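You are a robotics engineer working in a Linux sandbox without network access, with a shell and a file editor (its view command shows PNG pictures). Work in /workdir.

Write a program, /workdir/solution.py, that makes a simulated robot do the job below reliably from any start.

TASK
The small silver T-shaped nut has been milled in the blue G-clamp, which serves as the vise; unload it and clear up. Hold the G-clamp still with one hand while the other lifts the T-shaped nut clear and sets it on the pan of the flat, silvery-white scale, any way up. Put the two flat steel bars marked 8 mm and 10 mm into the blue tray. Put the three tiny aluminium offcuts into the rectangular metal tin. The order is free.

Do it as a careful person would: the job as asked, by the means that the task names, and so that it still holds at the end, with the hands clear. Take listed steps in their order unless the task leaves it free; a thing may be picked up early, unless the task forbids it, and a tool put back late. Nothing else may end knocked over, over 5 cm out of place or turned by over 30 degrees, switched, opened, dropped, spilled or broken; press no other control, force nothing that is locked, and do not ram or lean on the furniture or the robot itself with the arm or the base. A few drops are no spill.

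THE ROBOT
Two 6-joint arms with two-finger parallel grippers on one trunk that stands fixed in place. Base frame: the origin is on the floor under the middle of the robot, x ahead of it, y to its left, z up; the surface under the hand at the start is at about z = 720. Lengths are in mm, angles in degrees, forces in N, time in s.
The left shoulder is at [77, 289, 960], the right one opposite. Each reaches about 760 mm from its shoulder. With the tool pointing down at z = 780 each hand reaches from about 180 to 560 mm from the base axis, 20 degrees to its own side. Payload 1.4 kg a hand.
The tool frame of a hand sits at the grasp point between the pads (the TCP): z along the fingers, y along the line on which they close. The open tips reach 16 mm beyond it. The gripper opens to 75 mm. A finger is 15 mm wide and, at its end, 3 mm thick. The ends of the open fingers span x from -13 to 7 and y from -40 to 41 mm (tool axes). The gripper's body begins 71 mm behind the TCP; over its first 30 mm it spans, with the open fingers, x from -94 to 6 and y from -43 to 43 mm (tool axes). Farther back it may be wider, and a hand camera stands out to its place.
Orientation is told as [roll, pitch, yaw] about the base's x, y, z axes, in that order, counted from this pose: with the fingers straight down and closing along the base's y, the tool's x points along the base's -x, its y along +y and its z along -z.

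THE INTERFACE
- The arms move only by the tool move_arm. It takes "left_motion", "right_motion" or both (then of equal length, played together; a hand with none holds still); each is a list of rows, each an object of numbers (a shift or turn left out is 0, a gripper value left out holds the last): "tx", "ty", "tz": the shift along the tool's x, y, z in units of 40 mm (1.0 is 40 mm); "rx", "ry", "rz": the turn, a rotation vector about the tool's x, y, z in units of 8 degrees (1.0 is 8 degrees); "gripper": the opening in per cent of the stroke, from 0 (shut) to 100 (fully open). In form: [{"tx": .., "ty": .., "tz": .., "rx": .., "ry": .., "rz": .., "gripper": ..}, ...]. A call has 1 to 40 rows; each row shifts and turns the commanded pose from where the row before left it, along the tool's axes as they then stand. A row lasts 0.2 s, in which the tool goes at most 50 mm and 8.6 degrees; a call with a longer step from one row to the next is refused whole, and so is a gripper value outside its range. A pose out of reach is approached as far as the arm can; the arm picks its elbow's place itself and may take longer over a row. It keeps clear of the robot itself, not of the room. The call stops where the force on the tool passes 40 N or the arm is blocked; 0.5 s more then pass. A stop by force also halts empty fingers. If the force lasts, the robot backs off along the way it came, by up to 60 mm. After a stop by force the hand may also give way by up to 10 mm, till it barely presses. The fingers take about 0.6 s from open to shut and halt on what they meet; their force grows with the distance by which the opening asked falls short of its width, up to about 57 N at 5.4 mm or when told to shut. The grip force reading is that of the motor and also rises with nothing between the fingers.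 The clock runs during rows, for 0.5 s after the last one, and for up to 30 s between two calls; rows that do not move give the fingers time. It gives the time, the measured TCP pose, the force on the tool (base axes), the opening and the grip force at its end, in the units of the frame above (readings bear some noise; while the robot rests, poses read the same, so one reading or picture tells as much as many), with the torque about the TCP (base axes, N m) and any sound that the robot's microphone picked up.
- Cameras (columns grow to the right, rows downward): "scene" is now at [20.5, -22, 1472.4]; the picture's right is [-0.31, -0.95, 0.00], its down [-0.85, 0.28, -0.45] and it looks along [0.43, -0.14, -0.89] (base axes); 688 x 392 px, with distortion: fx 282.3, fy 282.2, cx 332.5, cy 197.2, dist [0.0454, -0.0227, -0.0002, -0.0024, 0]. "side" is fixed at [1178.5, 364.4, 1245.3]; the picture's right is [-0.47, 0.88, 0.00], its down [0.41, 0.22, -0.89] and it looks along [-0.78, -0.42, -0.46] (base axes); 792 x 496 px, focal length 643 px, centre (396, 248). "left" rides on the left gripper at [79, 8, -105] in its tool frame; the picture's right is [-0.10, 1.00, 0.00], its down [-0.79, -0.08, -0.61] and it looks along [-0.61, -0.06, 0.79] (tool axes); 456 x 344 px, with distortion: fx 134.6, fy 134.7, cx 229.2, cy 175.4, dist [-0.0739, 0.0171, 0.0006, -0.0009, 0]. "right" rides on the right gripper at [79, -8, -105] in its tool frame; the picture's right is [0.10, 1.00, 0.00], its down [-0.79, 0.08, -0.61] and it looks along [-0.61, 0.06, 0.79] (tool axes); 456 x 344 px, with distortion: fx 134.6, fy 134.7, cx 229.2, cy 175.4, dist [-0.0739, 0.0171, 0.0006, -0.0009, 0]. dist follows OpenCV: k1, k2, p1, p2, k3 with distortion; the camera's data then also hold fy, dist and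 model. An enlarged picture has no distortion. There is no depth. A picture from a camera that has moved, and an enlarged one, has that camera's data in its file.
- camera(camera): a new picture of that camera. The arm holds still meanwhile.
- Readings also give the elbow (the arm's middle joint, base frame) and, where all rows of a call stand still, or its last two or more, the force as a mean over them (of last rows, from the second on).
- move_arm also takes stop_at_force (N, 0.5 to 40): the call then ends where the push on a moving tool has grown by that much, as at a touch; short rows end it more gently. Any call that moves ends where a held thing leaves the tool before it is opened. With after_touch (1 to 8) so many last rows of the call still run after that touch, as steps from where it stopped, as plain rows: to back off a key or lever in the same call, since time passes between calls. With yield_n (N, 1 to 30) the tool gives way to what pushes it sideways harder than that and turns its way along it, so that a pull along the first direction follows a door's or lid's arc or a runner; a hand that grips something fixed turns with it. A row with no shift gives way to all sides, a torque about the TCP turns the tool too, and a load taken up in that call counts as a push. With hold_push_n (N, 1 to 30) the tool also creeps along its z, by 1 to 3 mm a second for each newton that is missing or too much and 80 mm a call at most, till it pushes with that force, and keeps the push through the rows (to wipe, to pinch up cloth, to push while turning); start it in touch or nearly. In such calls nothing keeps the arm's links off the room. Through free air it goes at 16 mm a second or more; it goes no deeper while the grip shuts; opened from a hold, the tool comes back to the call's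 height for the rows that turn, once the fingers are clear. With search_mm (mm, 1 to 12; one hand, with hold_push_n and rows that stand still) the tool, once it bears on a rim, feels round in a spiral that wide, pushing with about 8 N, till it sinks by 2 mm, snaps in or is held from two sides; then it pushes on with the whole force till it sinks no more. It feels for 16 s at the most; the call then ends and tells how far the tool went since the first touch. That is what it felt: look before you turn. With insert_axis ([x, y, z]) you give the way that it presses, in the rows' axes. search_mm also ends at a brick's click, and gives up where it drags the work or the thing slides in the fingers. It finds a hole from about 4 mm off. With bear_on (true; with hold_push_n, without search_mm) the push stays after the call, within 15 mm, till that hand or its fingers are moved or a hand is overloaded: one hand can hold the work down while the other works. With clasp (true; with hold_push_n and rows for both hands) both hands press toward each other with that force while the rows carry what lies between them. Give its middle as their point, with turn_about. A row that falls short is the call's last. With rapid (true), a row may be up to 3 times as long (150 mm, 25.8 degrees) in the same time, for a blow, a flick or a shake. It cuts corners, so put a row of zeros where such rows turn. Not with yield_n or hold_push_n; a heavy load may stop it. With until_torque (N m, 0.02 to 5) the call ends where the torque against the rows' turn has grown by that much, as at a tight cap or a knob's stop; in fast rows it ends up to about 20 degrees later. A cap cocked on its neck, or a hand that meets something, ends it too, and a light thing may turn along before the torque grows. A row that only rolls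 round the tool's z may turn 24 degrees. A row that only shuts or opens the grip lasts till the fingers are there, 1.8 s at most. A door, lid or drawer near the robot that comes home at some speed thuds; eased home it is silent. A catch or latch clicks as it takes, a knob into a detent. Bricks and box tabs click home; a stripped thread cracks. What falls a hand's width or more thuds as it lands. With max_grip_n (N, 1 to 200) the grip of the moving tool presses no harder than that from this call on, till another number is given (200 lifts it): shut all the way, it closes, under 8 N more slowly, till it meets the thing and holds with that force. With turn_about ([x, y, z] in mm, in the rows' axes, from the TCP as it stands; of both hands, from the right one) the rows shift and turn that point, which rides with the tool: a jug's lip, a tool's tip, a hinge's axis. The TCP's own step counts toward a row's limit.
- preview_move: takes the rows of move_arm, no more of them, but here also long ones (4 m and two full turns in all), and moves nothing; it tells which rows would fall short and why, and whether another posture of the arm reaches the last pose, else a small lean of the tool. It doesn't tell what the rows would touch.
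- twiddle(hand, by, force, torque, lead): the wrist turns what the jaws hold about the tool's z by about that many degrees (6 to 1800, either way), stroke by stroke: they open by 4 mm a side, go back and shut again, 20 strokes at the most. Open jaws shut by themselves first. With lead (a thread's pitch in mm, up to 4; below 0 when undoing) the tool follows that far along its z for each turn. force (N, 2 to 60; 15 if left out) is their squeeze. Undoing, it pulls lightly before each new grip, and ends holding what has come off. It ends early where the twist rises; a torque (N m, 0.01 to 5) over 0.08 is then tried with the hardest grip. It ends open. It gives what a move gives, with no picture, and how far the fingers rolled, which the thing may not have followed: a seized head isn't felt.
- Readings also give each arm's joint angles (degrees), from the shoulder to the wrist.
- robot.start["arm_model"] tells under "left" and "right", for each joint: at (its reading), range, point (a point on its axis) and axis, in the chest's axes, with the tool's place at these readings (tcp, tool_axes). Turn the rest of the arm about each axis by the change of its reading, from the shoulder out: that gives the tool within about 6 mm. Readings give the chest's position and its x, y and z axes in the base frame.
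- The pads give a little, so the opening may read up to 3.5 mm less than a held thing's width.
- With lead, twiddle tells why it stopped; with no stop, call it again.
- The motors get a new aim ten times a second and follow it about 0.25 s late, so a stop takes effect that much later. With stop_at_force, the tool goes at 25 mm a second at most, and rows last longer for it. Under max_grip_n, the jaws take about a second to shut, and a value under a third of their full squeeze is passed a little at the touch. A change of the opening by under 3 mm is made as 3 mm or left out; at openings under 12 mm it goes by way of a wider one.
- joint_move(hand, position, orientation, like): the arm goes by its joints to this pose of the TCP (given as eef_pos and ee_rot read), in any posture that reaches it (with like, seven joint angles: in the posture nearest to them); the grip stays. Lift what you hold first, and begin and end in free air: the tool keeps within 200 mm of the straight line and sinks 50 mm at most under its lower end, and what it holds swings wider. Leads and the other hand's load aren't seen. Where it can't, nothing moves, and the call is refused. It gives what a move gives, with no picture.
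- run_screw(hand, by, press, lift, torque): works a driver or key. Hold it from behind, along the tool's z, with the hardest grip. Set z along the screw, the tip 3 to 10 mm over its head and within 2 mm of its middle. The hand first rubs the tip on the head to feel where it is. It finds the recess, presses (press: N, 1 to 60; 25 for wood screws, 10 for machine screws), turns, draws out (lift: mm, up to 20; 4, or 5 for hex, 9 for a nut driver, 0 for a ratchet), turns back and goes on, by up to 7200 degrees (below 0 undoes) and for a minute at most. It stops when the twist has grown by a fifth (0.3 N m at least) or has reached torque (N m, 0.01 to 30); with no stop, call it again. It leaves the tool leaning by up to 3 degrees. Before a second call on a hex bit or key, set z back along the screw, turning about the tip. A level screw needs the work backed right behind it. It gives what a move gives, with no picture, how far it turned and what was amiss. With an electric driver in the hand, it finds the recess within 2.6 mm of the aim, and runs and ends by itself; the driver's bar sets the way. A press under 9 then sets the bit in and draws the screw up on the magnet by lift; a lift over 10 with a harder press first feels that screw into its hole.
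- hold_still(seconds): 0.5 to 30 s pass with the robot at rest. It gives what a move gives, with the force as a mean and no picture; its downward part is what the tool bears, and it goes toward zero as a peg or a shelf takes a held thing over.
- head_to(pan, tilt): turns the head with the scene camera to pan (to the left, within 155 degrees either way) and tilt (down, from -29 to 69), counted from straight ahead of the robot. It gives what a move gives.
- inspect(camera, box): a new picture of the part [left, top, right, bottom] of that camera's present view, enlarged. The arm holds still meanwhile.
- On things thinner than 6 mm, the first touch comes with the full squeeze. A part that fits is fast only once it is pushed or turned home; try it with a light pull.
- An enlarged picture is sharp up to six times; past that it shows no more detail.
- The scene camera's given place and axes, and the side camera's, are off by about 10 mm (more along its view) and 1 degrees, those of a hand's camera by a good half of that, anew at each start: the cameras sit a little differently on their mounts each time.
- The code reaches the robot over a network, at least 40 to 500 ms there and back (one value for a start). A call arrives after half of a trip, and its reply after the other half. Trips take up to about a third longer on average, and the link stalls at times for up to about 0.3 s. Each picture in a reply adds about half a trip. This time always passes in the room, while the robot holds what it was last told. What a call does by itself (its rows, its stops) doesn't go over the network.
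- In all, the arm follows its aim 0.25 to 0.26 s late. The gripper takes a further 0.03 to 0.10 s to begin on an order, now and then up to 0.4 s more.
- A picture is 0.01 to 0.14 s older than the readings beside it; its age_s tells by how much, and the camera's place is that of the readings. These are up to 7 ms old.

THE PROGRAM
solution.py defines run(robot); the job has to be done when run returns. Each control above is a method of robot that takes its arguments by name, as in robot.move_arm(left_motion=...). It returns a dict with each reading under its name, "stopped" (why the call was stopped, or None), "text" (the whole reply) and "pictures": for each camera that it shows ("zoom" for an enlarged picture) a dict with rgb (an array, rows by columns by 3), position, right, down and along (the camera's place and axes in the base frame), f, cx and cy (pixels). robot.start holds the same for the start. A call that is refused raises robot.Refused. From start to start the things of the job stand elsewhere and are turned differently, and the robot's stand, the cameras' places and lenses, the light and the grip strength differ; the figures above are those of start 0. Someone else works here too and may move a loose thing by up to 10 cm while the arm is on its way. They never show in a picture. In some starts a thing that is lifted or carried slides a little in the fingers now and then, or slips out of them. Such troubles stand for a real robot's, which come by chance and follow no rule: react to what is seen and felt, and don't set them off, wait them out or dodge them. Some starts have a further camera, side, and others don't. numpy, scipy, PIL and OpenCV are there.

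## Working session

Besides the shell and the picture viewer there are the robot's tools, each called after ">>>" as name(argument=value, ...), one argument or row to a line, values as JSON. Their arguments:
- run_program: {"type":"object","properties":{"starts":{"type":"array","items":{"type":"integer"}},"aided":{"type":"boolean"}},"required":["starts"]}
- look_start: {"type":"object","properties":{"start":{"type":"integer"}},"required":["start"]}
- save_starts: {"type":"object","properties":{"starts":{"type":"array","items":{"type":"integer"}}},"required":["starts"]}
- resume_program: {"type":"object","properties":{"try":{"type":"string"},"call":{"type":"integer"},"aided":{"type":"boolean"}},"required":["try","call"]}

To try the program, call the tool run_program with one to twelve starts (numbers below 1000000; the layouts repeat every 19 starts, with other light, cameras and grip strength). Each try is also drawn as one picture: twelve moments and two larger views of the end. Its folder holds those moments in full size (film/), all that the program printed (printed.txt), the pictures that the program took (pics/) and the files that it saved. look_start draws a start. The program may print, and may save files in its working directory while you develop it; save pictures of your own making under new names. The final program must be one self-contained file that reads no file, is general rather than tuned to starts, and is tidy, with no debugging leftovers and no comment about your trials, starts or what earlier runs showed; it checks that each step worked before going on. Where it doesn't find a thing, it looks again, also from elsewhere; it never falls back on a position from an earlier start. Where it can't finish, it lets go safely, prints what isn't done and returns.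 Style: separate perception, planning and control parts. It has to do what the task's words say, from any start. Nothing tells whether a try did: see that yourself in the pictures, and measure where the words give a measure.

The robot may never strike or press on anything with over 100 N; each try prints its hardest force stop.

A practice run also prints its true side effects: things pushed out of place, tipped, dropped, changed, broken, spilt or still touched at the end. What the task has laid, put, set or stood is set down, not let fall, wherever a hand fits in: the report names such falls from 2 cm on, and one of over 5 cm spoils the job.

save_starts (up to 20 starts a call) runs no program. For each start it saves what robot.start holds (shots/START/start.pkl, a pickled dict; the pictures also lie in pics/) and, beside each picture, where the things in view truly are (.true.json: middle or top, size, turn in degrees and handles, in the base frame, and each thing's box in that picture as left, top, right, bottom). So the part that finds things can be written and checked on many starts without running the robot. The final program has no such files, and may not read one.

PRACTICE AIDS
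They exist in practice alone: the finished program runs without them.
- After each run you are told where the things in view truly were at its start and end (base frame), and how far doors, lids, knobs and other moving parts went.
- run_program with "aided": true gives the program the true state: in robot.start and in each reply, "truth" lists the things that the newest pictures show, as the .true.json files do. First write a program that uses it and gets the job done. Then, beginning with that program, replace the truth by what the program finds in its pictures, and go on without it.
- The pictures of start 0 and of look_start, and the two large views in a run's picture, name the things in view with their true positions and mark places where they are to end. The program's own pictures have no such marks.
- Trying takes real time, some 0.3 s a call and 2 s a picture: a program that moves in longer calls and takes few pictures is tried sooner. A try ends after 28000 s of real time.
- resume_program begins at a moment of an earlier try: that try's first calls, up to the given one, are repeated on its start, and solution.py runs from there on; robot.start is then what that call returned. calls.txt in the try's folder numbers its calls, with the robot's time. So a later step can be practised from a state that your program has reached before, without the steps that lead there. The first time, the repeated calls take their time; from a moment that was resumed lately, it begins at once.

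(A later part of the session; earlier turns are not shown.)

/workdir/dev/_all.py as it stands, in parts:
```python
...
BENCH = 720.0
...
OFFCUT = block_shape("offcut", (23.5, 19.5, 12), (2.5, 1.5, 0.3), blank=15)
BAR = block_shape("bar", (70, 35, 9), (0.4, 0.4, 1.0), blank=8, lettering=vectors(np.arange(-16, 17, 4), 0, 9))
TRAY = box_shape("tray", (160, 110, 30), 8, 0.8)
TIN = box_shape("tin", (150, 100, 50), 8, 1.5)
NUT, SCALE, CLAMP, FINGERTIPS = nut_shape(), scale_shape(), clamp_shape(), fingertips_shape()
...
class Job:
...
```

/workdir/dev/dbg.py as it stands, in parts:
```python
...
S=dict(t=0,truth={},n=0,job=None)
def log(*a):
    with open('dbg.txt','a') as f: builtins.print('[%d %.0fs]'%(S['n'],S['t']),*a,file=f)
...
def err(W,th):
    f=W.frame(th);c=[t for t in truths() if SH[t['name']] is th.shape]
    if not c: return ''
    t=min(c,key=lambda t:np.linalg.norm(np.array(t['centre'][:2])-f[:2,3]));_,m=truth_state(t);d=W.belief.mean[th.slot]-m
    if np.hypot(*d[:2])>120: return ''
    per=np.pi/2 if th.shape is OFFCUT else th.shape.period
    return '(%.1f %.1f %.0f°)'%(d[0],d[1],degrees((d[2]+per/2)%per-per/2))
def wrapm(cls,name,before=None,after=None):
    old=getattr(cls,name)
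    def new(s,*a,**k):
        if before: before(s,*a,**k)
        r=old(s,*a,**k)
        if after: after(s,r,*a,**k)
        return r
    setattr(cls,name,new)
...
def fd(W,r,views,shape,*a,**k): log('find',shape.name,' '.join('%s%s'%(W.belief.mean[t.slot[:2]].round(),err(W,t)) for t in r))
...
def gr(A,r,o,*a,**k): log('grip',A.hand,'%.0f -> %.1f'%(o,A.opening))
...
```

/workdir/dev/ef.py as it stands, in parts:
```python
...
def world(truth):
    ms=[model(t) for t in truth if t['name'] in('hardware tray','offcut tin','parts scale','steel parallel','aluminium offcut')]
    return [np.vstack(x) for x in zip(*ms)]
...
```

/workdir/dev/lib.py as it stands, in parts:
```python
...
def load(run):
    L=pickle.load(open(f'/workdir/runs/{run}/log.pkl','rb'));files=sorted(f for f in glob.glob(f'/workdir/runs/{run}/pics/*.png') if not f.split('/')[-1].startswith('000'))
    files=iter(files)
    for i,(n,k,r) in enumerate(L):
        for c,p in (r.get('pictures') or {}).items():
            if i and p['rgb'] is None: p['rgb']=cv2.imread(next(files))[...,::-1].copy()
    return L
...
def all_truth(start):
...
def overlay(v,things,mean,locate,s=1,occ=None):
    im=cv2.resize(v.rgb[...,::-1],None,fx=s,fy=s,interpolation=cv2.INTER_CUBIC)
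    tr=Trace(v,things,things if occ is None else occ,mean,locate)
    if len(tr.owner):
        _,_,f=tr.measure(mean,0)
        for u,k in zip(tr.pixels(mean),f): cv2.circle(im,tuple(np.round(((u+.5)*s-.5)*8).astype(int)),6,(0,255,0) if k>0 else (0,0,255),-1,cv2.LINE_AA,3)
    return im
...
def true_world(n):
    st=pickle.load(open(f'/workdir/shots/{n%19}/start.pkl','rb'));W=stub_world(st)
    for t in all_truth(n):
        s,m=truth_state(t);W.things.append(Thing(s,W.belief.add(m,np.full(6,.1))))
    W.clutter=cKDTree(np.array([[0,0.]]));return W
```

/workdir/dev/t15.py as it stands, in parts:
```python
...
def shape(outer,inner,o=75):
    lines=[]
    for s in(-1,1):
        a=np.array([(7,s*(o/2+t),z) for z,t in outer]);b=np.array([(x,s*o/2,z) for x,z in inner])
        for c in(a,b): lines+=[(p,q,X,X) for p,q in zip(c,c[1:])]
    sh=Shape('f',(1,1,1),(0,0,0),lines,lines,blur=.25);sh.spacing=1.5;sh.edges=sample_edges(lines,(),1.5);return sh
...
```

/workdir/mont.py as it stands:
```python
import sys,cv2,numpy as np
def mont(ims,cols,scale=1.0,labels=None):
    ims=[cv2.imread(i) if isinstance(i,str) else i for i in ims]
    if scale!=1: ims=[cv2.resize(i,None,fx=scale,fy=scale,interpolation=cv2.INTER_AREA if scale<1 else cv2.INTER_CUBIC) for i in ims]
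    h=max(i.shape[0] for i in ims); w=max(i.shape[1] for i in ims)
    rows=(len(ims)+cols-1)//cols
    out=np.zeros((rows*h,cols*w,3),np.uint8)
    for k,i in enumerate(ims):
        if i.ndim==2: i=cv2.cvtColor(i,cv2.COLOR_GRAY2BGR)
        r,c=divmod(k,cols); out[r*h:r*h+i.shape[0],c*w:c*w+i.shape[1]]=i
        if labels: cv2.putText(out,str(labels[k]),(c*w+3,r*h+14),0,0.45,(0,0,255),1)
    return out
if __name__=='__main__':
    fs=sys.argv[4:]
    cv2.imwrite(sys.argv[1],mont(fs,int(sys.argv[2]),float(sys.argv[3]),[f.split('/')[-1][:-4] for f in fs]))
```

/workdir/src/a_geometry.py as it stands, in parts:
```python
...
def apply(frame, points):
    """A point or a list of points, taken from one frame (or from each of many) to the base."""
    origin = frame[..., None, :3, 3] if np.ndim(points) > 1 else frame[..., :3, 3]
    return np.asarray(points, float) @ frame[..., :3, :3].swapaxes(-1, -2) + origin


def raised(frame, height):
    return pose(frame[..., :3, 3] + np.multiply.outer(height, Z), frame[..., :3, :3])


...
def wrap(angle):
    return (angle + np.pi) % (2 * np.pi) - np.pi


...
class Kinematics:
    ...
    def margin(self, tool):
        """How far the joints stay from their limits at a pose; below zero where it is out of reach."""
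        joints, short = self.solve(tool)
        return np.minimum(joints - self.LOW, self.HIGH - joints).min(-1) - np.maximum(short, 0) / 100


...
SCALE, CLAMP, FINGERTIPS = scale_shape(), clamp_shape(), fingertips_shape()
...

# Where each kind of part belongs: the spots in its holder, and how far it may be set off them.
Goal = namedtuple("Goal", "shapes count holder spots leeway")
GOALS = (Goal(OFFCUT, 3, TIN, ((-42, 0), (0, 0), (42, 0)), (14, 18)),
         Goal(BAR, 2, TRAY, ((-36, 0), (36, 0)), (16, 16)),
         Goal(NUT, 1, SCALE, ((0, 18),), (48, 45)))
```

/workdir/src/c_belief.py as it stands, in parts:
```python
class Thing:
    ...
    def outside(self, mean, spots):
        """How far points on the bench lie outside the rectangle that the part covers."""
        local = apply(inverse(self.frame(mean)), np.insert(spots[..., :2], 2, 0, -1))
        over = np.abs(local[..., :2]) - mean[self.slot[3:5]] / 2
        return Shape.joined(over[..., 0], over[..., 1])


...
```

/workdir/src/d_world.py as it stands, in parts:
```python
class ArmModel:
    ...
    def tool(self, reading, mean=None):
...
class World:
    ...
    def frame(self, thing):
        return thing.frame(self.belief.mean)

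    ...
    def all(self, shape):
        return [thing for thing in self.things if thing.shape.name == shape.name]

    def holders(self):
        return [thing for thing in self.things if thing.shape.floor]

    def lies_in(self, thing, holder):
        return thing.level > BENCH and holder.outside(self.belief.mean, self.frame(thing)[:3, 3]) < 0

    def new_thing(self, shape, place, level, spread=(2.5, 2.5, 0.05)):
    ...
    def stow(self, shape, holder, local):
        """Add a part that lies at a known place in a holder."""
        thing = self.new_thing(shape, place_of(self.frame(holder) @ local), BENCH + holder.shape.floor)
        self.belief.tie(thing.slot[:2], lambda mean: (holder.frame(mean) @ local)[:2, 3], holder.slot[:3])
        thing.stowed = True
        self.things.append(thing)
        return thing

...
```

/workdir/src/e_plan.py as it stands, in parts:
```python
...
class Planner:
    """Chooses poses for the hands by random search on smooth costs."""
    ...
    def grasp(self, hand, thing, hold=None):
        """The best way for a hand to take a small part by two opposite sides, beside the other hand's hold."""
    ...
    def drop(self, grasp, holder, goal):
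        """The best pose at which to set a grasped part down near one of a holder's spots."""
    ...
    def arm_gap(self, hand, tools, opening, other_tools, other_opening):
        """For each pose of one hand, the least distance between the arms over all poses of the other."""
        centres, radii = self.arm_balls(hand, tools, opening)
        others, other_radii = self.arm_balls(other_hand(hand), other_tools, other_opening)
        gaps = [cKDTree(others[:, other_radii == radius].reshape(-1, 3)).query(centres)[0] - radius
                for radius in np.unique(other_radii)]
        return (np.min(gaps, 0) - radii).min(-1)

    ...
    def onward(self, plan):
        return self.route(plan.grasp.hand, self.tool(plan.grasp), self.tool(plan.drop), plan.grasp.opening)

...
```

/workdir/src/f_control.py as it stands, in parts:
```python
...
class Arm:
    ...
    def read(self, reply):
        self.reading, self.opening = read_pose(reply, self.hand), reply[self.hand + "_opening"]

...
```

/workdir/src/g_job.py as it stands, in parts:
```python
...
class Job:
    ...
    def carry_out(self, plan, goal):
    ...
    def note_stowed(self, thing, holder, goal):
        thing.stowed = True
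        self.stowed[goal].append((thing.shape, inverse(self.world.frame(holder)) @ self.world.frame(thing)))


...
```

```bash
cd /workdir; cat src/g_job.py; echo ------; cat dev/lib.py; echo ------; cat dev/dbg.py; echo -----; cat dev/solution_dev.py
```

```text
class Hand:
    """An arm together with its error model: it moves to true poses, grips and takes pictures."""

    def __init__(self, arm, world, planner):
        self.arm, self.planner = arm, planner
        self.name, self.model = arm.hand, world.models[arm.hand]
        self.grasp, self.gripped_at, self.parked = None, None, False

    def tool(self):
        return self.model.tool(self.arm.reading)

    def travel(self, goal, opening=None):
        self.parked = False
        route = self.planner.route(self.name, self.tool(), goal, opening or self.arm.opening)
        self.arm.follow(self.model.reading(route), opening=opening, rest=2)

    def step(self, goal, stride=12.0):
        self.arm.follow([self.model.reading(goal)], stride)

    def rise(self):
        tool = self.tool()
        height = BENCH + TRAVEL_HEIGHT - lowest(tool, self.arm.opening)
        if height > 5:
            self.step(raised(tool, height), 15)

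    def park(self):
        if not self.parked:
            self.travel(self.model.tool(self.arm.parking))
            self.arm.settle_parked()
            self.parked = True

    def descend(self, goal, heights, leeway):
        """Sink to each height above a pose in turn, correcting for how the arm trails."""
        trim = np.zeros(3)
        for index, height in enumerate([*heights, heights[-1], heights[-1]]):
            self.step(pose(trim) @ raised(goal, height))
            lack = (raised(goal, height) - self.tool())[:3, 3]
            trim += 0.4 * np.clip(lack, -3, 3)
            if lack[2] < -leeway - 8 or (index >= len(heights) - 1 and (height > 0 or lack[2] > -2)):
                break
        if -lack[2] > leeway:
            raise Trouble(f"the {self.name} hand met something on its way down")

    def pinch(self, grasp):
        """Shut the fingers and make sure that something of about the right width is between them."""
        self.grasp, self.gripped_at = grasp, self.tool()
        self.arm.grip(0)
        if not min(grasp.width - 6, 10) < self.arm.opening < min(grasp.width + 9, grasp.opening - 4):
            self.release()
            raise Trouble(f"the {self.name} hand missed the {grasp.thing.shape.name}")
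        self.grasp = grasp._replace(width=self.arm.opening)

    def carries(self):
        return self.grasp is not None and self.grasp.thing.shape is not CLAMP and self.arm.opening > 6

    def lower(self, goal):
        """Set the carried part down; one that has slid in the fingers may touch a little early."""
        self.descend(goal, [45, 18, 7, 0], 14)
        if not self.carries():
            raise Trouble(f"the {self.grasp.thing.shape.name} slipped")
        self.release()

    def release(self):
        if self.grasp:
            opening, self.grasp = max(self.arm.opening, self.grasp.width) + 2 * RELEASE_SPARE + 2, None
            self.arm.grip(opening)

    def look(self, point, zooms, other):
        """Take pictures round a point, with both hands and what they carry masked out."""
        camera = inverse(self.tool() @ self.model.eye())
        views = [self.arm.picture(apply(camera, point), zoom) for zoom in zooms]
        for view in views:
            view.block([apply(camera, hull) for hand in (self, other) for hull in hand.hulls()])
        return views

    def hulls(self):
        pieces = Gripper.hulls(self.arm.opening)
        if self.carries():
            load = self.planner.load(self.grasp)
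            pieces.append(load.mean(0) + 1.25 * (load - load.mean(0)))
        return [] if self.parked else [apply(self.tool(), piece) for piece in pieces]


# ======================================================================================
# The job
# ======================================================================================

class Scout:
    """Looks round with the head's and the hands' cameras to keep the world up to date."""

    PANS = (0, 9, -9)
    # Turn, lean and distance of the hand for looks at one place from different sides.
    ANGLES = ((0.0, 0.1, 220), (0.7, 0.4, 270), (-0.7, 0.25, 320))
    GRID = cuboid((330, 500, 670), np.arange(-600, 601, 240), (BENCH,))

    def __init__(self, robot, hands, world, planner):
        self.head, self.hands, self.world, self.planner = Head(robot), hands, world, planner
        self.roots = np.array([hand.arm.kinematics.root for hand in hands.values()])
        self.pans = itertools.cycle(self.PANS)
        self.leads, self.measured, self.calibrated = {}, set(), set()

    def other(self, hand):
        return self.hands[other_hand(hand.name)]

    def survey(self, wanted):
        """Build the world anew from the head's pictures, and note doubtful sightings as leads."""
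        for hand in self.hands.values():
            self.measure_fingertips(hand)
            hand.park()
        views = self.head.pictures(next(self.pans), self.roots)
        self.world.forget()
        for shape, count in wanted.items():
            candidates = self.world.candidates(views, [shape], World.REGION, count=3 + 2 * count) if count else []
            self.world.admit(views, candidates, count, SURE)
            self.leads[shape.name] = [np.append(trial.place[:2], BENCH) for trial in candidates if trial.likeness > FAINT
                                      and self.world.free_spots(shape, BENCH, trial.place[None, :2])]
        self.world.map_clutter(views)

    def measure_fingertips(self, hand):
        if hand.name not in self.measured:
            if hand.arm.opening < Gripper.STROKE - 1:
                hand.arm.grip(Gripper.STROKE)
            if self.world.calibrate_mount(hand.arm.picture(apply(inverse(hand.arm.mount), 10 * Z), 3.0)):
                self.measured.add(hand.name)

    def calibrate(self):
        """Learn each arm's errors by looking at the large parts from three postures."""
        large = [self.world.frame(thing)[:3, 3] for thing in self.world.things if thing.shape.radius > 50]
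        if len(large) < 2:
            raise Trouble("too little was found on the bench")
        for hand in reversed(self.hands.values()):
            if hand.name not in self.calibrated:
                self.other(hand).park()
                arm = hand.arm.kinematics
                first, second = sorted(large, key=lambda point: np.linalg.norm(point - arm.root))[:2]
                for point, turn, lean in (((first + second) / 2, 0, 0.1), (first, -0.9, 0.3), (np.mean(large, 0), 0.5, 0.7)):
                    hand.travel(self.planner.viewpoint(hand.name, point, turn * arm.side, lean, 280, 0.3))
                    self.measure_fingertips(hand)
                    self.world.observe(hand.look(point, [1.6, 2.6], self.other(hand)))
                self.calibrated.add(hand.name)

    def confirm(self, hand, thing, point, zooms):
        """Correct the world with a close look, and make sure that a part and its neighbours have not moved."""
        views = hand.look(point, zooms, self.other(hand))
        fit = self.world.observe(views)
        for seen, support in fit.support.items():
            if support < 0.4 and fit.extent[seen] > 10 and seen in self.world.things:
                if seen is thing or (seen.level == BENCH and self.world.shows_elsewhere(views, seen)):
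                    raise Trouble(f"the {seen.shape.name} is not where it was")

    def look_for(self, hand, shapes, point, reach, least, angles):
        """Look at a place from one side after another until a part is found there."""
        for angle in angles:
            hand.travel(self.planner.viewpoint(hand.name, point, *angle))
            views = hand.look(point, [1.6, 3.0], self.other(hand))
            self.world.observe(views)
            thing = self.world.find_near(views, shapes, point, reach, least)
            if thing:
                return thing
        return None

    def search(self, shapes, last_seen=None):
        """Look for a part where it was last, where the head saw something like it, in the holders and then all over."""
        holders = [self.world.frame(holder)[:3, 3] for holder in self.world.holders()]
        visits = [(last_seen, self.ANGLES)] * (last_seen is not None)
        visits += [(point, self.ANGLES[:1]) for point in self.leads[shapes[0].name][:3] + holders + list(self.GRID)]
        for point, angles in visits:
            distances = np.linalg.norm((self.roots - point)[:, :2], axis=1)
            if distances.min() < 730:
                hand = self.hands[HANDS[distances.argmin()]]
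                self.other(hand).park()
                thing = self.look_for(hand, shapes, point, 140, LIKELY, angles)
                if thing:
                    return thing
        print(f"No {shapes[0].name} was found.")
        return None


class Job:
    """Puts the parts away one by one, and starts again from a fresh survey after any trouble."""

    ROUNDS = 14

    def __init__(self, robot):
        reply = robot.hold_still(seconds=0.5)
        arms = {name: Arm(robot, name, reply) for name in HANDS}
        self.world = World(arms)
        self.planner = Planner(self.world)
        self.hands = {name: Hand(arm, self.world, self.planner) for name, arm in arms.items()}
        self.scout = Scout(robot, self.hands, self.world, self.planner)
        self.setbacks = (Trouble, robot.Refused, ValueError, IndexError)
        self.stowed = {goal: [] for goal in GOALS}
        self.last_seen, self.failures = {}, Counter()

    def run(self):
        for _ in range(self.ROUNDS):
            self.attempt(self.work)
            self.make_safe()
            if not any(self.lacking(goal) and self.failures[goal] < 7 for goal in GOALS):
                break
        for goal in GOALS:
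            name, holder = goal.shapes[0].name, goal.holder.name
            print(f"NOT DONE: {self.lacking(goal)} x {name} to the {holder}." if self.lacking(goal)
                  else f"Done: {goal.count} x {name} to the {holder}.")

    def attempt(self, action, *arguments):
        try:
            action(*arguments)
            return True
        except self.setbacks as trouble:
            print(f"Setback: {trouble}.")
            return False

    def lacking(self, goal):
        return goal.count - len(self.stowed[goal])

    def make_safe(self):
        """Put back what is carried, let go of everything, and bring both hands clear."""
        for hand in self.hands.values():
            if hand.carries() and not any(self.attempt(self.put_back, hand) for _ in range(2)):
                print(f"The {hand.name} hand could not set its load down.")
        for _ in range(3):
            if all([self.attempt(self.withdraw, hand) for hand in sorted(self.hands.values(), key=self.height)[::-1]]):
                break

    @staticmethod
    def height(hand):
        return hand.tool()[2, 3]

    @staticmethod
    def put_back(hand):
        if hand.carries():
            hand.travel(raised(hand.gripped_at, TRAVEL_HEIGHT))
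            hand.lower(hand.gripped_at)

    @staticmethod
    def withdraw(hand):
        hand.release()
        hand.park()

    def work(self):
        wanted = dict.fromkeys((SCALE, TRAY, CLAMP, TIN), 1)
        self.scout.survey(wanted | {goal.shapes[0]: self.lacking(goal) for goal in GOALS[::-1]})
        self.scout.calibrate()
        for shape in wanted:
            if not self.world.all(shape):
                self.scout.search([shape])
        for goal in GOALS:
            self.restock(goal)
        for goal in sorted(GOALS, key=lambda goal: self.failures[goal] // 3):
            while self.lacking(goal) and self.failures[goal] < 7:
                self.failures[goal] += 1
                if not self.put_one_away(goal):
                    self.failures[goal] += 2
                    break
                self.failures[goal] -= 1

    def restock(self, goal):
        """Enter the parts that have been put away at their places in the holder."""
        self.world.things = [thing for thing in self.world.things if not thing.stowed or thing.shape not in goal.shapes]
        for holder, (shape, local) in itertools.product(self.world.all(goal.holder), self.stowed[goal]):
            self.world.stow(shape, holder, local)

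    def put_one_away(self, goal):
        holder = next(iter(self.world.all(goal.holder)), None)
        loose = [thing for thing in self.world.all(goal.shapes[0]) if not thing.stowed]
        if holder and not loose:
            loose = list(filter(None, [self.scout.search(goal.shapes, self.last_seen.get(goal))]))
        for thing in loose if holder else []:
            plan = self.plan(thing, holder, goal)
            if plan:
                self.carry_out(plan, goal)
                return True
            if self.world.lies_in(thing, holder):
                self.note_stowed(thing, holder, goal)
                return True
            print(f"No way was found to take the {thing.shape.name} to the {holder.shape.name}.")
        return False

    def plan(self, thing, holder, goal):
        """The nut is moved while the clamp is held, unless it is out of the clamp already."""
        if thing.shape not in NUT:
            return self.planner.plan(thing, holder, goal)
        for clamp in self.world.all(CLAMP):
            plan = self.planner.plan(thing, holder, goal, clamp)
            if plan or clamp.outside(self.world.belief.mean, self.world.frame(thing)[:3, 3]) < 0:
                return plan
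            return self.planner.plan(thing, holder, goal)
        return None

    def carry_out(self, plan, goal):
        hand, thing = self.hands[plan.grasp.hand], plan.grasp.thing
        helper = self.scout.other(hand)
        if plan.hold:
            hand.park()
            self.take(helper, plan.hold)
            self.world.belief.loosen(plan.hold.thing.slot[:3], [3, 3, 0.05])
            self.world.belief.loosen(thing.slot[:3], [1.5, 1.5, 0.03])
        else:
            helper.park()
        try:
            self.take(hand, plan.grasp)
            self.world.things.remove(thing)
            hand.rise()
            if plan.hold and self.planner.arm_gap(helper.name, helper.tool()[None], plan.hold.opening,
                                                  self.planner.onward(plan), plan.grasp.opening).min() < 20:
                self.withdraw(helper)
            holder = self.deliver(hand, plan.drop, goal)
            self.check_stowed(hand, plan.grasp, holder, goal)
        finally:
            self.last_seen[goal] = np.append(apply(hand.tool(), 12 * Z)[:2], BENCH)
        del self.last_seen[goal]
        if plan.hold:
            hand.park()
            self.withdraw(helper)

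    def take(self, hand, grasp):
        """Come down on a part with two looks on the way, and grip it."""
        thing, tool = grasp.thing, partial(self.planner.tool, grasp)
        point = apply(tool(), 12 * Z)
        hand.travel(self.planner.standoff(hand.name, tool(), thing), grasp.opening)
        self.scout.confirm(hand, thing, point, [1.7, 3.4])
        hand.descend(tool(), [16 + (CLAMP if thing.shape in NUT else thing.shape).size[2]], 15)
        self.scout.confirm(hand, thing, point, [2.2])
        hand.descend(tool(), [16, 7, 0], 7)
        hand.pinch(grasp)

    def deliver(self, hand, drop, goal):
        """Carry a part to its holder and set it down; after trouble, find the holder again and plan anew."""
        holder = drop.thing
        for _ in range(3):
            if drop.cost < BARRED and self.attempt(self.set_down, hand, drop):
                return holder
            if not hand.carries():
                raise Trouble(f"the {goal.shapes[0].name} was lost on the way")
            hand.rise()
            self.withdraw(self.scout.other(hand))
            holder = self.find_again(hand, holder, goal)
            drop = self.planner.drop(hand.grasp, holder, goal)
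        raise Trouble(f"the {goal.shapes[0].name} could not be set down")

    def set_down(self, hand, drop):
        tool = partial(self.planner.tool, drop)
        hand.travel(raised(tool(), TRAVEL_HEIGHT))
        self.scout.confirm(hand, drop.thing, apply(tool(), self.planner.load(hand.grasp).mean(0)), [1.5])
        hand.lower(tool())

    def find_again(self, hand, holder, goal):
        self.world.things.remove(holder)
        self.restock(goal)
        holder = self.scout.look_for(hand, [holder.shape], self.world.frame(holder)[:3, 3], 130, LIKELY, Scout.ANGLES[::-1])
        if not holder:
            raise Trouble(f"the {goal.holder.name} is not to be seen")
        self.restock(goal)
        return holder

    def check_stowed(self, hand, grasp, holder, goal):
        """Draw back from a part that has been set down, and see that it lies in its holder."""
        frame = hand.tool() @ inverse(grasp.local)
        expected = self.world.stow(grasp.thing.shape, holder, inverse(self.world.frame(holder)) @ frame)
        standoff = self.planner.standoff(hand.name, hand.tool(), expected)
        self.world.things.remove(expected)
        hand.step(standoff, 15)
        views = hand.look(frame[:3, 3], [1.7, 3.4], self.scout.other(hand))
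        self.world.observe(views)
        trial = self.world.try_thing(views, expected.shape, place_of(frame), expected.level)
        thing = next(iter(self.world.admit(views, [trial], 1, 0.4)), None)
        thing = thing or self.scout.look_for(hand, goal.shapes, frame[:3, 3], 35, 0.4, Scout.ANGLES[:2])
        if not thing or not self.world.lies_in(thing, holder):
            raise Trouble(f"the {expected.shape.name} was not seen in the {holder.shape.name}")
        self.note_stowed(thing, holder, goal)

    def note_stowed(self, thing, holder, goal):
        thing.stowed = True
        self.stowed[goal].append((thing.shape, inverse(self.world.frame(holder)) @ self.world.frame(thing)))


def run(robot):
    Job(robot).run()
------
import sys,glob,pickle,time,os
sys.path.insert(0,'/workdir')
from mont import mont
_src=''.join(open(f).read() for f in sorted(glob.glob('/workdir/src/*.py')))

if not os.path.exists('/workdir/dev/_all.py') or open('/workdir/dev/_all.py').read()!=_src: open('/workdir/dev/_all.py','w').write(_src)
exec(compile(_src,'/workdir/dev/_all.py','exec'))
np.set_printoptions(precision=2,suppress=True,linewidth=190)
def load(run):
    L=pickle.load(open(f'/workdir/runs/{run}/log.pkl','rb'));files=sorted(f for f in glob.glob(f'/workdir/runs/{run}/pics/*.png') if not f.split('/')[-1].startswith('000'))
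    files=iter(files)
    for i,(n,k,r) in enumerate(L):
        for c,p in (r.get('pictures') or {}).items():
            if i and p['rgb'] is None: p['rgb']=cv2.imread(next(files))[...,::-1].copy()
    return L
def edgeim(v):
    im=v.rgb[...,::-1].copy();p=np.round(v.points).astype(int);im[p[:,1],p[:,0]]=(0,0,255);return im
SH={'g clamp':CLAMP,'t-slot nut':NUT,'steel parallel':BAR,'hardware tray':TRAY,'offcut tin':TIN,'aluminium offcut':OFFCUT,'parts scale':SCALE}
def truth_state(t):
    s=SH[t['name']];yaw=radians(t['yaw']);size=list(t['size'])
    if s is NUT or (s is OFFCUT and size[0]<size[1]): yaw+=np.pi/2;size[:2]=size[1::-1]
    return s,np.r_[t['centre'][:2],yaw,size]
def all_truth(start):
    import json
    th={}
    for f in glob.glob(f'/workdir/shots/{start%19}/pics/*.true.json'):
        for t in json.load(open(f))['things']:
            if t['name']=='parts scale pan':
                a=radians(t['yaw']);t=dict(name='parts scale',centre=list(np.round(np.array(t['top'])+18*np.array([np.sin(a),-np.cos(a),0]))[:2])+[729.],size=[170,220,18],yaw=t['yaw'])
            if t['name'] in SH: th[(t['name'],tuple(t['centre']))]=t
    if not any(k[0]=='parts scale' for k in th):
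        c=[t for t in th.values() if t['name']=='g clamp'][0];a=radians(c['yaw']);th[1]=dict(name='parts scale',centre=list(np.array(c['centre'])+about(Z,a)@[-40,-350,0]),size=[170,220,18],yaw=c['yaw'])
    return list(th.values())
def overlay(v,things,mean,locate,s=1,occ=None):
    im=cv2.resize(v.rgb[...,::-1],None,fx=s,fy=s,interpolation=cv2.INTER_CUBIC)
    tr=Trace(v,things,things if occ is None else occ,mean,locate)
    if len(tr.owner):
        _,_,f=tr.measure(mean,0)
        for u,k in zip(tr.pixels(mean),f): cv2.circle(im,tuple(np.round(((u+.5)*s-.5)*8).astype(int)),6,(0,255,0) if k>0 else (0,0,255),-1,cv2.LINE_AA,3)
    return im
class Rec:
    def __init__(s,robot):
        s.r=robot;s.start=robot.start;s.Refused=robot.Refused;s.log=[('start',{},robot.start)]
    def __getattr__(s,n):
        def f(**k):
            r=getattr(s.r,n)(**k);s.log.append((n,k,r));return r
        return f
    def save(s): pickle.dump(s.log,open('log.pkl','wb'))
def rpy(T): return [float(a) for a in Rotation.from_matrix(T[:3,:3]@DOWN).as_euler('xyz',degrees=True)]

class Stub:
    def __init__(s,st,h):
        s.kinematics=Kinematics(st['chest position'],h);s.mount=inverse(read_pose(st,h))@View(st['pictures'][h],h).given
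def stub_world(st): return World({h:Stub(st,h) for h in HANDS})

def true_world(n):
    st=pickle.load(open(f'/workdir/shots/{n%19}/start.pkl','rb'));W=stub_world(st)
    for t in all_truth(n):
        s,m=truth_state(t);W.things.append(Thing(s,W.belief.add(m,np.full(6,.1))))
    W.clutter=cKDTree(np.array([[0,0.]]));return W
------
"""Development wrapper: logs calls, draws overlays, compares with truth."""
from lib import *
import lib, traceback, builtins
G=lib.__dict__
S=dict(t=0,truth={},n=0,job=None)
def log(*a):
    with open('dbg.txt','a') as f: builtins.print('[%d %.0fs]'%(S['n'],S['t']),*a,file=f)
def slim(r):
    r=dict(r)
    if r.get('pictures'): r['pictures']={c:dict(p,rgb=cv2.imencode('.png',p['rgb'])[1] if 0 else None) for c,p in r['pictures'].items()}
    return r
class Rec2:
    def __init__(s,robot):
        s.r=robot;s.start=robot.start;s.Refused=robot.Refused;s.log=[('start',{},robot.start)];s.note(robot.start)
    def note(s,r):
        S['t']=r.get('time_s',S['t'])
        if r.get('truth'):
            T=r['truth'];S['truth']=T
    def __getattr__(s,n):
        def f(**k):
            try: r=getattr(s.r,n)(**k)
            except s.Refused as e:
                log('REFUSED',n,e);raise
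            S['n']+=1;s.note(r);s.log.append((n,k,slim(r)))
            if r.get('stopped'): log('STOPPED',n,r['stopped'])
            for line in r['text'].split('\n'):
                if any(w in line.lower() for w in ('sound','heard','microphone','left the','fell','short')): log('TEXT',n,line[:200])
            return r
        return f
def truths():
    T=S['truth'];out=[]
    if isinstance(T,dict): T=[t for v in T.values() for t in (v if isinstance(v,list) else [v])]
    for t in T:
        if isinstance(t,dict) and t.get('name') in SH and 'centre' in t: out.append(t)
    return out
def err(W,th):
    f=W.frame(th);c=[t for t in truths() if SH[t['name']] is th.shape]
    if not c: return ''
    t=min(c,key=lambda t:np.linalg.norm(np.array(t['centre'][:2])-f[:2,3]));_,m=truth_state(t);d=W.belief.mean[th.slot]-m
    if np.hypot(*d[:2])>120: return ''
    per=np.pi/2 if th.shape is OFFCUT else th.shape.period
    return '(%.1f %.1f %.0f°)'%(d[0],d[1],degrees((d[2]+per/2)%per-per/2))
def wrapm(cls,name,before=None,after=None):
    old=getattr(cls,name)
    def new(s,*a,**k):
        if before: before(s,*a,**k)
        r=old(s,*a,**k)
        if after: after(s,r,*a,**k)
        return r
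    setattr(cls,name,new)
def ob(W,fit,views,*a,**k):
    cv2.imwrite('ob_%03d.jpg'%S['n'],mont([overlay(v,W.things,W.belief.mean,W.locate,1.5) if W.things else v.rgb for v in views],3),[1,85])
    log('observe',views[0].camera,' '.join('%s %.2f/%d%s'%(t.shape.name,fit.support[t],fit.extent[t],err(W,t)) for t in fit.support if fit.extent[t]>3))
wrapm(World,'observe',after=ob)
def fd(W,r,views,shape,*a,**k): log('find',shape.name,' '.join('%s%s'%(W.belief.mean[t.slot[:2]].round(),err(W,t)) for t in r))
wrapm(World,'find',after=fd)
def ac(W,r,trial): log('  accept',trial.thing.shape.name,'%.2f'%trial.likeness,err(W,trial.thing))
wrapm(World,'accept',after=ac)
def gr(A,r,o,*a,**k): log('grip',A.hand,'%.0f -> %.1f'%(o,A.opening))
wrapm(Arm,'grip',after=gr)
def st(H,r,goal,*a,**k):
    T=H.tool();log('  step',H.name,'to',goal[:3,3].round(1),'err',(T[:3,3]-goal[:3,3]).round(1),'ang %.1f'%degrees(apart(T,goal)[1]),'open %.1f'%H.arm.opening)
wrapm(Hand,'step',after=st)
def tv(H,r,goal,*a,**k):
    T=H.tool();log(' travel',H.name,'to',goal[:3,3].round(1),'err',(T[:3,3]-goal[:3,3]).round(1),'open %.1f'%H.arm.opening)
wrapm(Hand,'travel',after=tv)
def desc(W,g):
    T=W.frame(g.thing)@g.local;K=W.models[g.hand].kinematics;y=g.local[:3,1];sk=degrees(wrap(4*np.arctan2(y[1],y[0]))/4)
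    return '%s %s c%.1f l%d r%d s%d m%d o%d w%d'%(g.thing.shape.name,g.hand,g.cost,degrees(g.lean),degrees(g.roll),sk,degrees(K.margin(T)),g.opening,g.width)
wrapm(Job,'take',before=lambda J,h,g,*a,**k:log('TAKE',desc(J.world,g)))
wrapm(Job,'set_down',before=lambda J,h,g,d,*a,**k:log('SET',d.thing.shape.name,'c%.1f'%d.cost,(d.local@inverse(g.local))[:3,3].round()))
def pr(*a): log('PRINT',*a);builtins.print(*a)
G['print']=pr
def main(robot,keep=True):
    R=Rec2(robot);t0=time.time()
    try: G['run'](R)
    except BaseException:
        log(traceback.format_exc());builtins.print(traceback.format_exc()[-900:])
    import resource;log('END cpu %.0f real %.0f mem %d'%(time.process_time(),time.time()-t0,resource.getrusage(0).ru_maxrss/1000))
    if keep: pickle.dump(R.log,open('log.pkl','wb'))
-----
import sys
sys.path.insert(0, '/workdir/dev')
import dbg


def run(robot):
    dbg.main(robot)
```

```bash
cd /workdir; python3 - <<'E'
import re
s=open('dev/lib.py').read()
s=s.replace("'t-slot nut':NUT,'steel parallel':BAR,'hardware tray':TRAY,'offcut tin':TIN,'aluminium offcut':OFFCUT,","'t-slot nut':NUT[0],'steel parallel':BAR[0],'hardware tray':TRAY,'offcut tin':TIN,'aluminium offcut':OFFCUT[0],")
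s=s.replace("if s is NUT or (s is OFFCUT and","if s is NUT[0] or (s is OFFCUT[0] and")
open('dev/lib.py','w').write(s)
s=open('dev/dbg.py').read()
s=s.replace("SH[t['name']] is th.shape]","SH[t['name']].name==th.shape.name]").replace("th.shape is OFFCUT else","th.shape in OFFCUT else")
a=s.index("def fd(");b=s.index("def gr(")
s=s[:a]+'''def rest(t):
    return ''.join('#%d'%g.index(t.shape) for g in (OFFCUT,NUT) if t.shape in g and g.index(t.shape))+('' if t.level==BENCH else '@%d'%(t.level-BENCH))
def ad(W,r,views,cands,wanted,least):
    if cands: log('admit',views[0].camera,cands[0].thing.shape.name,'want',wanted,'cands',' '.join('%.2f%s'%(c.likeness,rest(c.thing)) for c in cands[:wanted+3]),'->',' '.join('%s%s%s'%(W.belief.mean[t.slot[:2]].round(),rest(t),err(W,t)) for t in r))
    if views[0].camera!='scene': cv2.imwrite('ad_%03d.jpg'%S['n'],mont([overlay(v,W.things,W.belief.mean,W.locate,1.5) if W.things else v.rgb for v in views],3),[1,85])
wrapm(World,'admit',after=ad)
wrapm(World,'calibrate_mount',after=lambda W,r,v:log('tips',v.camera,r))
wrapm(World,'shows_elsewhere',after=lambda W,r,v,t:log('elsewhere',t.shape.name,r))
wrapm(Hand,'park',before=lambda H:H.parked or log(' park',H.name))
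'''+s[b:]
s=s.replace("before=lambda J,h,g,d,*a,**k:log('SET',d.thing.shape.name,'c%.1f'%d.cost,(d.local@inverse(g.local))[:3,3].round()))","before=lambda J,h,d,*a,**k:log('SET',d.thing.shape.name,'c%.1f'%d.cost,(d.local@inverse(h.grasp.local))[:3,3].round()))")
s=s.replace("def pr(*a):","""def att(J,action,*a):
    try:
        action(*a);return True
    except J.setbacks as e:
        pr('Setback: %s.'%e)
        if not isinstance(e,Trouble): log(traceback.format_exc())
        return False
Job.attempt=att
def pr(*a):""")
open('dev/dbg.py','w').write(s)
E
python3 -c "
import sys;sys.path.insert(0,'dev')
import dbg
from lib import *
import json
for t in json.load(open('shots/0/pics/000_scene.true.json'))['things']: print(t)
for n in NUT: print(n.size, len(n.outline.point), len(n.edges.point))
"; cat dev/t25.py; cat dev/t33.py; cat dev/t16.py
```

```text
{'name': 'g clamp', 'centre': [550.0, -82.0, 733.0], 'size': [194.0, 99.0, 27.0], 'yaw': 0.0, 'tilt': 0, 'foot_top_z': [720.0, 747.0], 'handles': [[575.0, -44.0, 730.0]], 'box': [276, 130, 319, 180]}
{'name': 't-slot nut', 'centre': [602.0, -95.0, 729.0], 'size': [22.0, 26.0, 18.0], 'yaw': -90.0, 'tilt': 0, 'foot_top_z': [720.0, 738.0], 'box': [292, 137, 299, 147]}
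{'name': 'parts scale pan', 'top': [510.0, -414.0, 738.0], 'size': [146.0, 140.0], 'yaw': 0.0}
{'name': 'steel parallel', 'centre': [402.0, 53.0, 725.0], 'size': [70.0, 35.0, 10.0], 'yaw': -115.0, 'tilt': 0, 'foot_top_z': [720.0, 730.0], 'box': [252, 201, 278, 214]}
{'name': 'hardware tray', 'centre': [460.0, -247.0, 735.0], 'size': [160.0, 110.0, 30.0], 'yaw': 0.0, 'tilt': 0, 'foot_top_z': [720.0, 750.0], 'box': [330, 137, 379, 190]}
{'name': 'steel parallel', 'centre': [597.0, -236.0, 724.0], 'size': [70.0, 35.0, 8.0], 'yaw': -91.0, 'tilt': 0, 'foot_top_z': [720.0, 728.0], 'box': [325, 128, 344, 140]}
{'name': 'aluminium offcut', 'centre': [643.0, 269.0, 726.0], 'size': [23.0, 20.0, 12.0], 'yaw': -75.0, 'tilt': 0, 'foot_top_z': [720.0, 732.0]}
{'name': 'offcut tin', 'centre': [539.0, 296.0, 745.0], 'size': [150.0, 100.0, 50.0], 'yaw': 100.0, 'tilt': 0, 'foot_top_z': [720.0, 770.0], 'box': [136, 170, 175, 215]}
{'name': 'aluminium offcut', 'centre': [547.0, 82.0, 726.0], 'size': [26.0, 18.0, 12.0], 'yaw': -79.0, 'tilt': 0, 'foot_top_z': [720.0, 732.0], 'box': [240, 166, 252, 175]}
{'name': 'aluminium offcut', 'centre': [591.0, 15.0, 726.0], 'size': [20.0, 22.0, 12.0], 'yaw': 165.0, 'tilt': 0, 'foot_top_z': [720.0, 732.0], 'box': [260, 150, 268, 157]}
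{'name': 'parts scale', 'centre': [510.0, -432.0, 729.0], 'size': [170.0, 220.0, 18.0], 'yaw': 0.0, 'tilt': 0, 'foot_top_z': [720.0, 738.0], 'box': [365, 110, 439, 164]}
{'name': 'spanner', 'centre': [710.0, -182.0, 725.0], 'size': [235.0, 44.0, 12.0], 'yaw': -78.0, 'tilt': 1, 'foot_top_z': [718.0, 733.0], 'handles': [[710.0, -183.0, 725.0]], 'box': [280, 97, 336, 128]}
{'name': 'parts scale tare button', 'centre': [565.0, -518.0, 739.0], 'handles': [[565.0, -518.0, 741.0]], 'moves': 'slides', 'axis': [0.0, 0.0, -1.0], 'now': -0.0, 'shut_open': [0.0, 2.0]}
[26. 22. 18.] 32 172
[26. 18. 22.] 40 172
[26.   23.99 23.68] 22 172
[26. 22. 18.] 38 172
[18. 22. 26.] 19 172
from lib import *
def desc(W,g):
    T=W.frame(g.thing)@g.local;K=W.models[g.hand].kinematics;y=g.local[:3,1];sk=degrees(wrap(4*np.arctan2(y[1],y[0]))/4)
    return '%s c%.1f l%d r%d s%d m%d'%(g.hand[0],g.cost,degrees(g.lean),degrees(g.roll),sk,degrees(K.margin(T)))
for n in map(int,sys.argv[1:]):
    W=true_world(n);P=Planner(W);J=Job.__new__(Job);J.world=W;J.planner=P
    goal=GOALS[2];t=W.all(NUT)[0];H=W.all(SCALE)[0]
    for o in J.plan(t,goal,H):
      print(n,'free',desc(W,o[1]),'d%.1f'%o[2].cost)
      for k in range(2):
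        try:
            g,d,h=J.plan_hold([o],W.all(CLAMP)[0]);T=(W.frame(h.thing)@h.local)[None]
            print(n,desc(W,g),'d%.1f'%d.cost,' HOLD '+desc(W,h)+' at %s gap %d %d'%(h.local[:2,3].round(),P.arm_gap(h.hand,T,45,raised(W.frame(t)@g.local,np.array([0,35,70])),g.opening)[0],P.arm_gap(h.hand,T,45,J.onward(g,d),g.opening)[0]))
        except Trouble as e: print(e)
from lib import *
# first survey of each run: likeness of true and of false candidates, colours
old=World.try_thing
def tt(s,views,shape,place,*a,**k):
    t=old(s,views,shape,place,*a,**k);LOG.append((t.likeness,place));return t
World.try_thing=tt
for d in sys.argv[1:]:
    L=load(d);W=stub_world(L[0][2]);n0=int(d.split('start')[1]);TT=[truth_state(t) for t in all_truth(n0)]
    vs=[]
    for n,k,r in L[1:]:
        if n=='inspect' and k.get('camera')=='scene': vs.append(View(r['pictures']['zoom'],'scene'))
        elif vs: break
    line=d[4:]
    for sh,want in((SCALE,1),(TRAY,1),(CLAMP,1),(TIN,1),(NUT,1),(BAR,2),(OFFCUT,3)):
        LOG=[];f=W.find(vs,sh,want);C=LOG[:3+2*want];ts=[m[:2] for s,m in TT if s is sh]
        good=[max([a for a,p in C if np.linalg.norm(p[:2]-t)<(45 if sh.radius>50 else 30)]+[0]) for t in ts]
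        bad=max([(a,tuple(p[:2].astype(int).tolist())) for a,p in C if min(np.linalg.norm(p[:2]-t) for t in ts)>30]+[(0,0)])
        line+=' %s%s %d/%d%s'%(sh.name[:2],'' if len(f)==want else '!!',100*min(good),100*bad[0],bad[1] if bad[0]>.45 else '')
    S=W.sights(vs)
    for sh in (TRAY,TIN):
        for t in W.all(sh): line+=' [%.2f %.2f]'%tuple(blueness(S,t.points(W.belief.mean,t.shape.outline.point*k)) for k in ([.8,.8,1],[1.5,1.6,0]))
    print(line,flush=True)
from lib import *
old=World.try_thing
def tt(s,*a,**k):
    t=old(s,*a,**k);LOG.append(t.likeness);return t
World.try_thing=tt
for d in sys.argv[1:]:
    d=d.split('/')[-1];L=load(d);st=L[0][2];W=stub_world(st);n0=int(d.split('start')[1]);t0=time.time()
    vs=[View(r['pictures']['zoom'],'scene') for n,k,r in L[1:] if n=='inspect' and k.get('camera')=='scene']
    line=d
    for sh,want in((SCALE,1),(TRAY,1),(CLAMP,1),(TIN,1),(NUT,1),(BAR,2),(OFFCUT,3)):
        LOG=[];f=W.find(vs,sh,want);n=3+2*want
        line+=' | %s%s '%(sh.name[:3],'' if len(f)==want else '!!!')+' '.join('%d'%(100*x) for x in sorted(LOG[:-len(f) or None])[::-1][:want+1])
    print(line,'%.0fs'%(time.time()-t0))
```

```bash
cd /workdir; python3 - <<'E'
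def sub(f,a,b):
    s=open(f).read();assert s.count(a)==1,(f,a,s.count(a));open(f,'w').write(s.replace(a,b))
sub('src/a_geometry.py','''# Where each kind of part belongs: the spots in its holder, and how far it may be set off them.
Goal = namedtuple("Goal", "shapes count holder spots leeway")
GOALS = (Goal(OFFCUT, 3, TIN, ((-42, 0), (0, 0), (42, 0)), (14, 18)),
         Goal(BAR, 2, TRAY, ((-36, 0), (36, 0)), (16, 16)),
         Goal(NUT, 1, SCALE, ((0, 18),), (48, 45)))''','''# Where each kind of part belongs: the spots in its holder, how far off them it may be set down,
# and how far from their middle it still counts as in place.
Goal = namedtuple("Goal", "shapes count holder spots leeway room")
GOALS = (Goal(OFFCUT, 3, TIN, ((-42, 0), (0, 0), (42, 0)), (14, 18), (70, 45)),
         Goal(BAR, 2, TRAY, ((-36, 0), (36, 0)), (16, 16), (68, 43)),
         Goal(NUT, 1, SCALE, ((0, 18),), (44, 41), (58, 55)))''')
sub('src/d_world.py','''    def lies_in(self, thing, holder):
        return thing.level > BENCH and holder.outside(self.belief.mean, self.frame(thing)[:3, 3]) < 0
''','''    def in_place(self, thing, holder, goal):
        local = apply(inverse(self.frame(holder)), self.frame(thing)[:3, 3])
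        return thing.level > BENCH and (np.abs(local[:2] - np.mean(goal.spots, 0)) < goal.room).all()
''')
sub('src/g_job.py','''            plan = self.plan(thing, holder, goal)
            if plan:
                self.carry_out(plan, goal)
                return True
            if self.world.lies_in(thing, holder):
                self.note_stowed(thing, holder, goal)
                return True
''','''            if self.world.in_place(thing, holder, goal):
                self.note_stowed(thing, holder, goal)
                return True
            plan = self.plan(thing, holder, goal)
            if plan:
                self.carry_out(plan, goal)
                return True
''')
sub('src/g_job.py','not self.world.lies_in(thing, holder):','not self.world.in_place(thing, holder, goal):')
sub('src/g_job.py','''        for clamp in self.world.all(CLAMP):
            plan = self.planner.plan(thing, holder, goal, clamp)
            if plan or clamp.outside(self.world.belief.mean, self.world.frame(thing)[:3, 3]) < 0:
                return plan
            return self.planner.plan(thing, holder, goal)
        return None
''','''        clamp = self.world.first(CLAMP)
        plan = clamp and self.planner.plan(thing, holder, goal, clamp)
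        if clamp and not plan and clamp.outside(self.world.belief.mean, self.world.frame(thing)[:3, 3]) > 0:
            return self.planner.plan(thing, holder, goal)
        return plan
''')
sub('src/g_job.py',"holder = next(iter(self.world.all(goal.holder)), None)","holder = self.world.first(goal.holder)")
sub('src/d_world.py','''    def holders(self):''','''    def first(self, shape):
        return next(iter(self.all(shape)), None)

    def holders(self):''')
E
cat > dev/p1.py <<'E'
from lib import *
def desc(W,g):
    T=W.frame(g.thing)@g.local;K=W.models[g.hand].kinematics;y=g.local[:3,1];sk=degrees(wrap(4*np.arctan2(y[1],y[0]))/4)
    return '%s c%.1f l%d r%d s%d m%d'%(g.hand[0],g.cost,degrees(g.lean),degrees(g.roll),sk,degrees(K.margin(T)))
for n in map(int,sys.argv[1:]):
    W=true_world(n);P=Planner(W);J=Job.__new__(Job);J.world=W;J.planner=P;line='%d'%n;t0=time.time()
    for goal in GOALS:
        H=W.first(goal.holder)
        for t in W.all(goal.shapes[0]):
            p=J.plan(t,H,goal)
            if not p: line+='\n   %s NONE'%t.shape.name;continue
            s='%s %s %s d%.1f'%(t.shape.name,W.frame(t)[:2,3].round(),desc(W,p.grasp),p.drop.cost)
            if p.hold:
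                h=p.hold;T=P.tool(h)[None]
                s+=' HOLD '+desc(W,h)+' at %s gap %d %d'%(h.local[:2,3].round(),P.arm_gap(h.hand,T,45,raised(P.tool(p.grasp),np.array([0,35,70])),p.grasp.opening)[0],P.arm_gap(h.hand,T,45,P.onward(p),p.grasp.opening)[0])
            if p.hold or p.cost>4: line+='\n   '+s
            W.things.remove(t);W.stow(t.shape,H,p.drop.local@inverse(p.grasp.local))
    print(line,'%.0fs'%(time.time()-t0),flush=True)
E
(python3 dev/p1.py 0 1 2 3 4 5 6 7 8 9 > dev/o1.txt 2>&1 &  python3 dev/p1.py 10 11 12 13 14 15 16 17 18 > dev/o2.txt 2>&1; wait); cat dev/o1.txt dev/o2.txt
```

```text
0
   nut [602. -95.] r c5.2 l22 r8 s2 m15 d0.0 HOLD l c9.5 l48 r20 s-32 m15 at [-32.  35.] gap 26 39 26s
1
   nut [602. -78.] r c6.9 l22 r9 s3 m13 d0.0 HOLD l c9.8 l45 r19 s-33 m14 at [-32.  35.] gap 26 40 31s
2
   offcut [693.  31.] l c7.9 l50 r-9 s1 m6 d0.4
   nut [ 552. -161.] r c5.2 l15 r6 s1 m36 d0.0 HOLD l c8.5 l50 r15 s-34 m17 at [-31.  34.] gap 24 35 25s
3
   nut [ 602. -121.] r c4.7 l20 r8 s2 m15 d0.0 HOLD l c9.9 l48 r19 s-31 m16 at [-32.  35.] gap 27 39 24s
4
   nut [ 602. -158.] r c8.0 l18 r9 s4 m13 d0.0 HOLD l c7.3 l50 r13 s-10 m29 at [-38.  25.] gap 24 35 29s
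5
   nut [ 552. -136.] r c5.2 l15 r6 s3 m33 d0.0 HOLD l c9.2 l48 r18 s-32 m26 at [-32.  35.] gap 26 38 30s
6
   offcut [725.  91.] l c13.4 l51 r10 s22 m5 d0.4
   nut [ 602. -253.] r c4.8 l17 r4 s0 m21 d0.0 HOLD l c14.7 l51 r-19 s-7 m8 at [-12.  44.] gap 24 39 28s
7
   nut [ 552. -114.] r c5.1 l15 r6 s2 m31 d0.0 HOLD l c8.6 l50 r17 s-32 m22 at [-31.  35.] gap 27 37 30s
8
   nut [552. -99.] r c4.9 l13 r6 s4 m23 d0.0 HOLD l c8.5 l50 r16 s-30 m23 at [-32.  34.] gap 27 36 29s
9
   nut [602.  17.] r c10.9 l32 r11 s7 m12 d0.0 HOLD l c12.8 l49 r18 s-10 m33 at [-39.  24.] gap 20 34 38s
10
   nut [ 502. -197.] r c6.1 l13 r4 s4 m57 d0.0 HOLD l c8.2 l49 r15 s-34 m33 at [-31.  34.] gap 22 33 27s
11
   nut [552. -66.] r c4.5 l17 r6 s2 m24 d0.0 HOLD l c8.9 l50 r18 s-32 m15 at [-32.  35.] gap 26 36 31s
12
   bar [689. 146.] l c10.1 l45 r-7 s-16 m10 d0.1
   nut [573. 279.] l c9.5 l26 r-4 s-25 m55 d4.8 HOLD r c16.1 l41 r18 s2 m11 at [-73. -25.] gap 26 -27 27s
13
   bar [ 479. -356.] r c2.8 l10 r-2 s0 m36 d1.6
   nut [ 502. -202.] r c5.2 l14 r7 s1 m58 d0.0 HOLD l c6.8 l49 r15 s-34 m31 at [-30.  34.] gap 26 36 25s
14
   nut [552. -76.] r c5.4 l17 r5 s3 m27 d0.0 HOLD l c8.9 l48 r17 s-32 m17 at [-31.  35.] gap 23 35 29s
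15
   nut [552.  13.] r c7.3 l21 r10 s4 m13 d0.0 HOLD l c12.3 l41 r-20 s9 m51 at [-22.  41.] gap 23 33 46s
16
   nut [552. -77.] r c5.9 l13 r8 s2 m17 d0.0 HOLD l c7.5 l49 r15 s-32 m16 at [-31.  35.] gap 26 37 31s
17
   nut [ 502. -146.] r c6.5 l10 r8 s3 m47 d0.0 HOLD l c6.6 l50 r12 s-35 m26 at [-30.  34.] gap 25 35 31s
18
   nut [ 502. -113.] r c6.6 l12 r7 s4 m46 d0.0 HOLD l c6.9 l48 r13 s-33 m25 at [-30.  34.] gap 25 34 29s
```

```bash
cd /workdir; cat lay.py | head -40; python3 - <<'E'
import sys;sys.path.insert(0,'dev')
from lib import *
for s,m in map(truth_state,all_truth(12)): print(s.name,m[:2],round(degrees(m[2])))
E
ls shots/12/pics; cp dev/solution_dev.py solution.py
```

```text
import json,pickle,glob,numpy as np,cv2
for s in range(19):
    th={}
    for f in glob.glob(f'shots/{s}/pics/*.true.json'):
        for t in json.load(open(f))['things']:
            c=t.get('centre',t.get('top'))
            th[(t['name'],tuple(c))]=t
    d=pickle.load(open(f'shots/{s}/start.pkl','rb'))
    print('==',s,list(d['pictures']),d['left_eef_pos'],d['right_eef_pos'],d['head pan, tilt'])
    for k in sorted(th):
        t=th[k]
        if 'tare' in k[0]: continue
        print('   ',k[0],k[1],t.get('size'),t.get('yaw'),t.get('handles',''))
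clamp [527. 251.] 45
nut [573. 279.] 45
scale [746. -25.] 45
bar [401. 124.] -67
tray [580.  71.] 45
bar [689. 146.] -132
offcut [556. 573.] -54
tin [245. 517.] 35
offcut [293. 343.] -80
offcut [275. 298.] 25
000_left.json
000_left.png
000_left.true.json
000_right.json
000_right.png
000_right.true.json
000_scene.json
000_scene.png
000_scene.true.json
000_side.json
000_side.png
000_side.true.json
```

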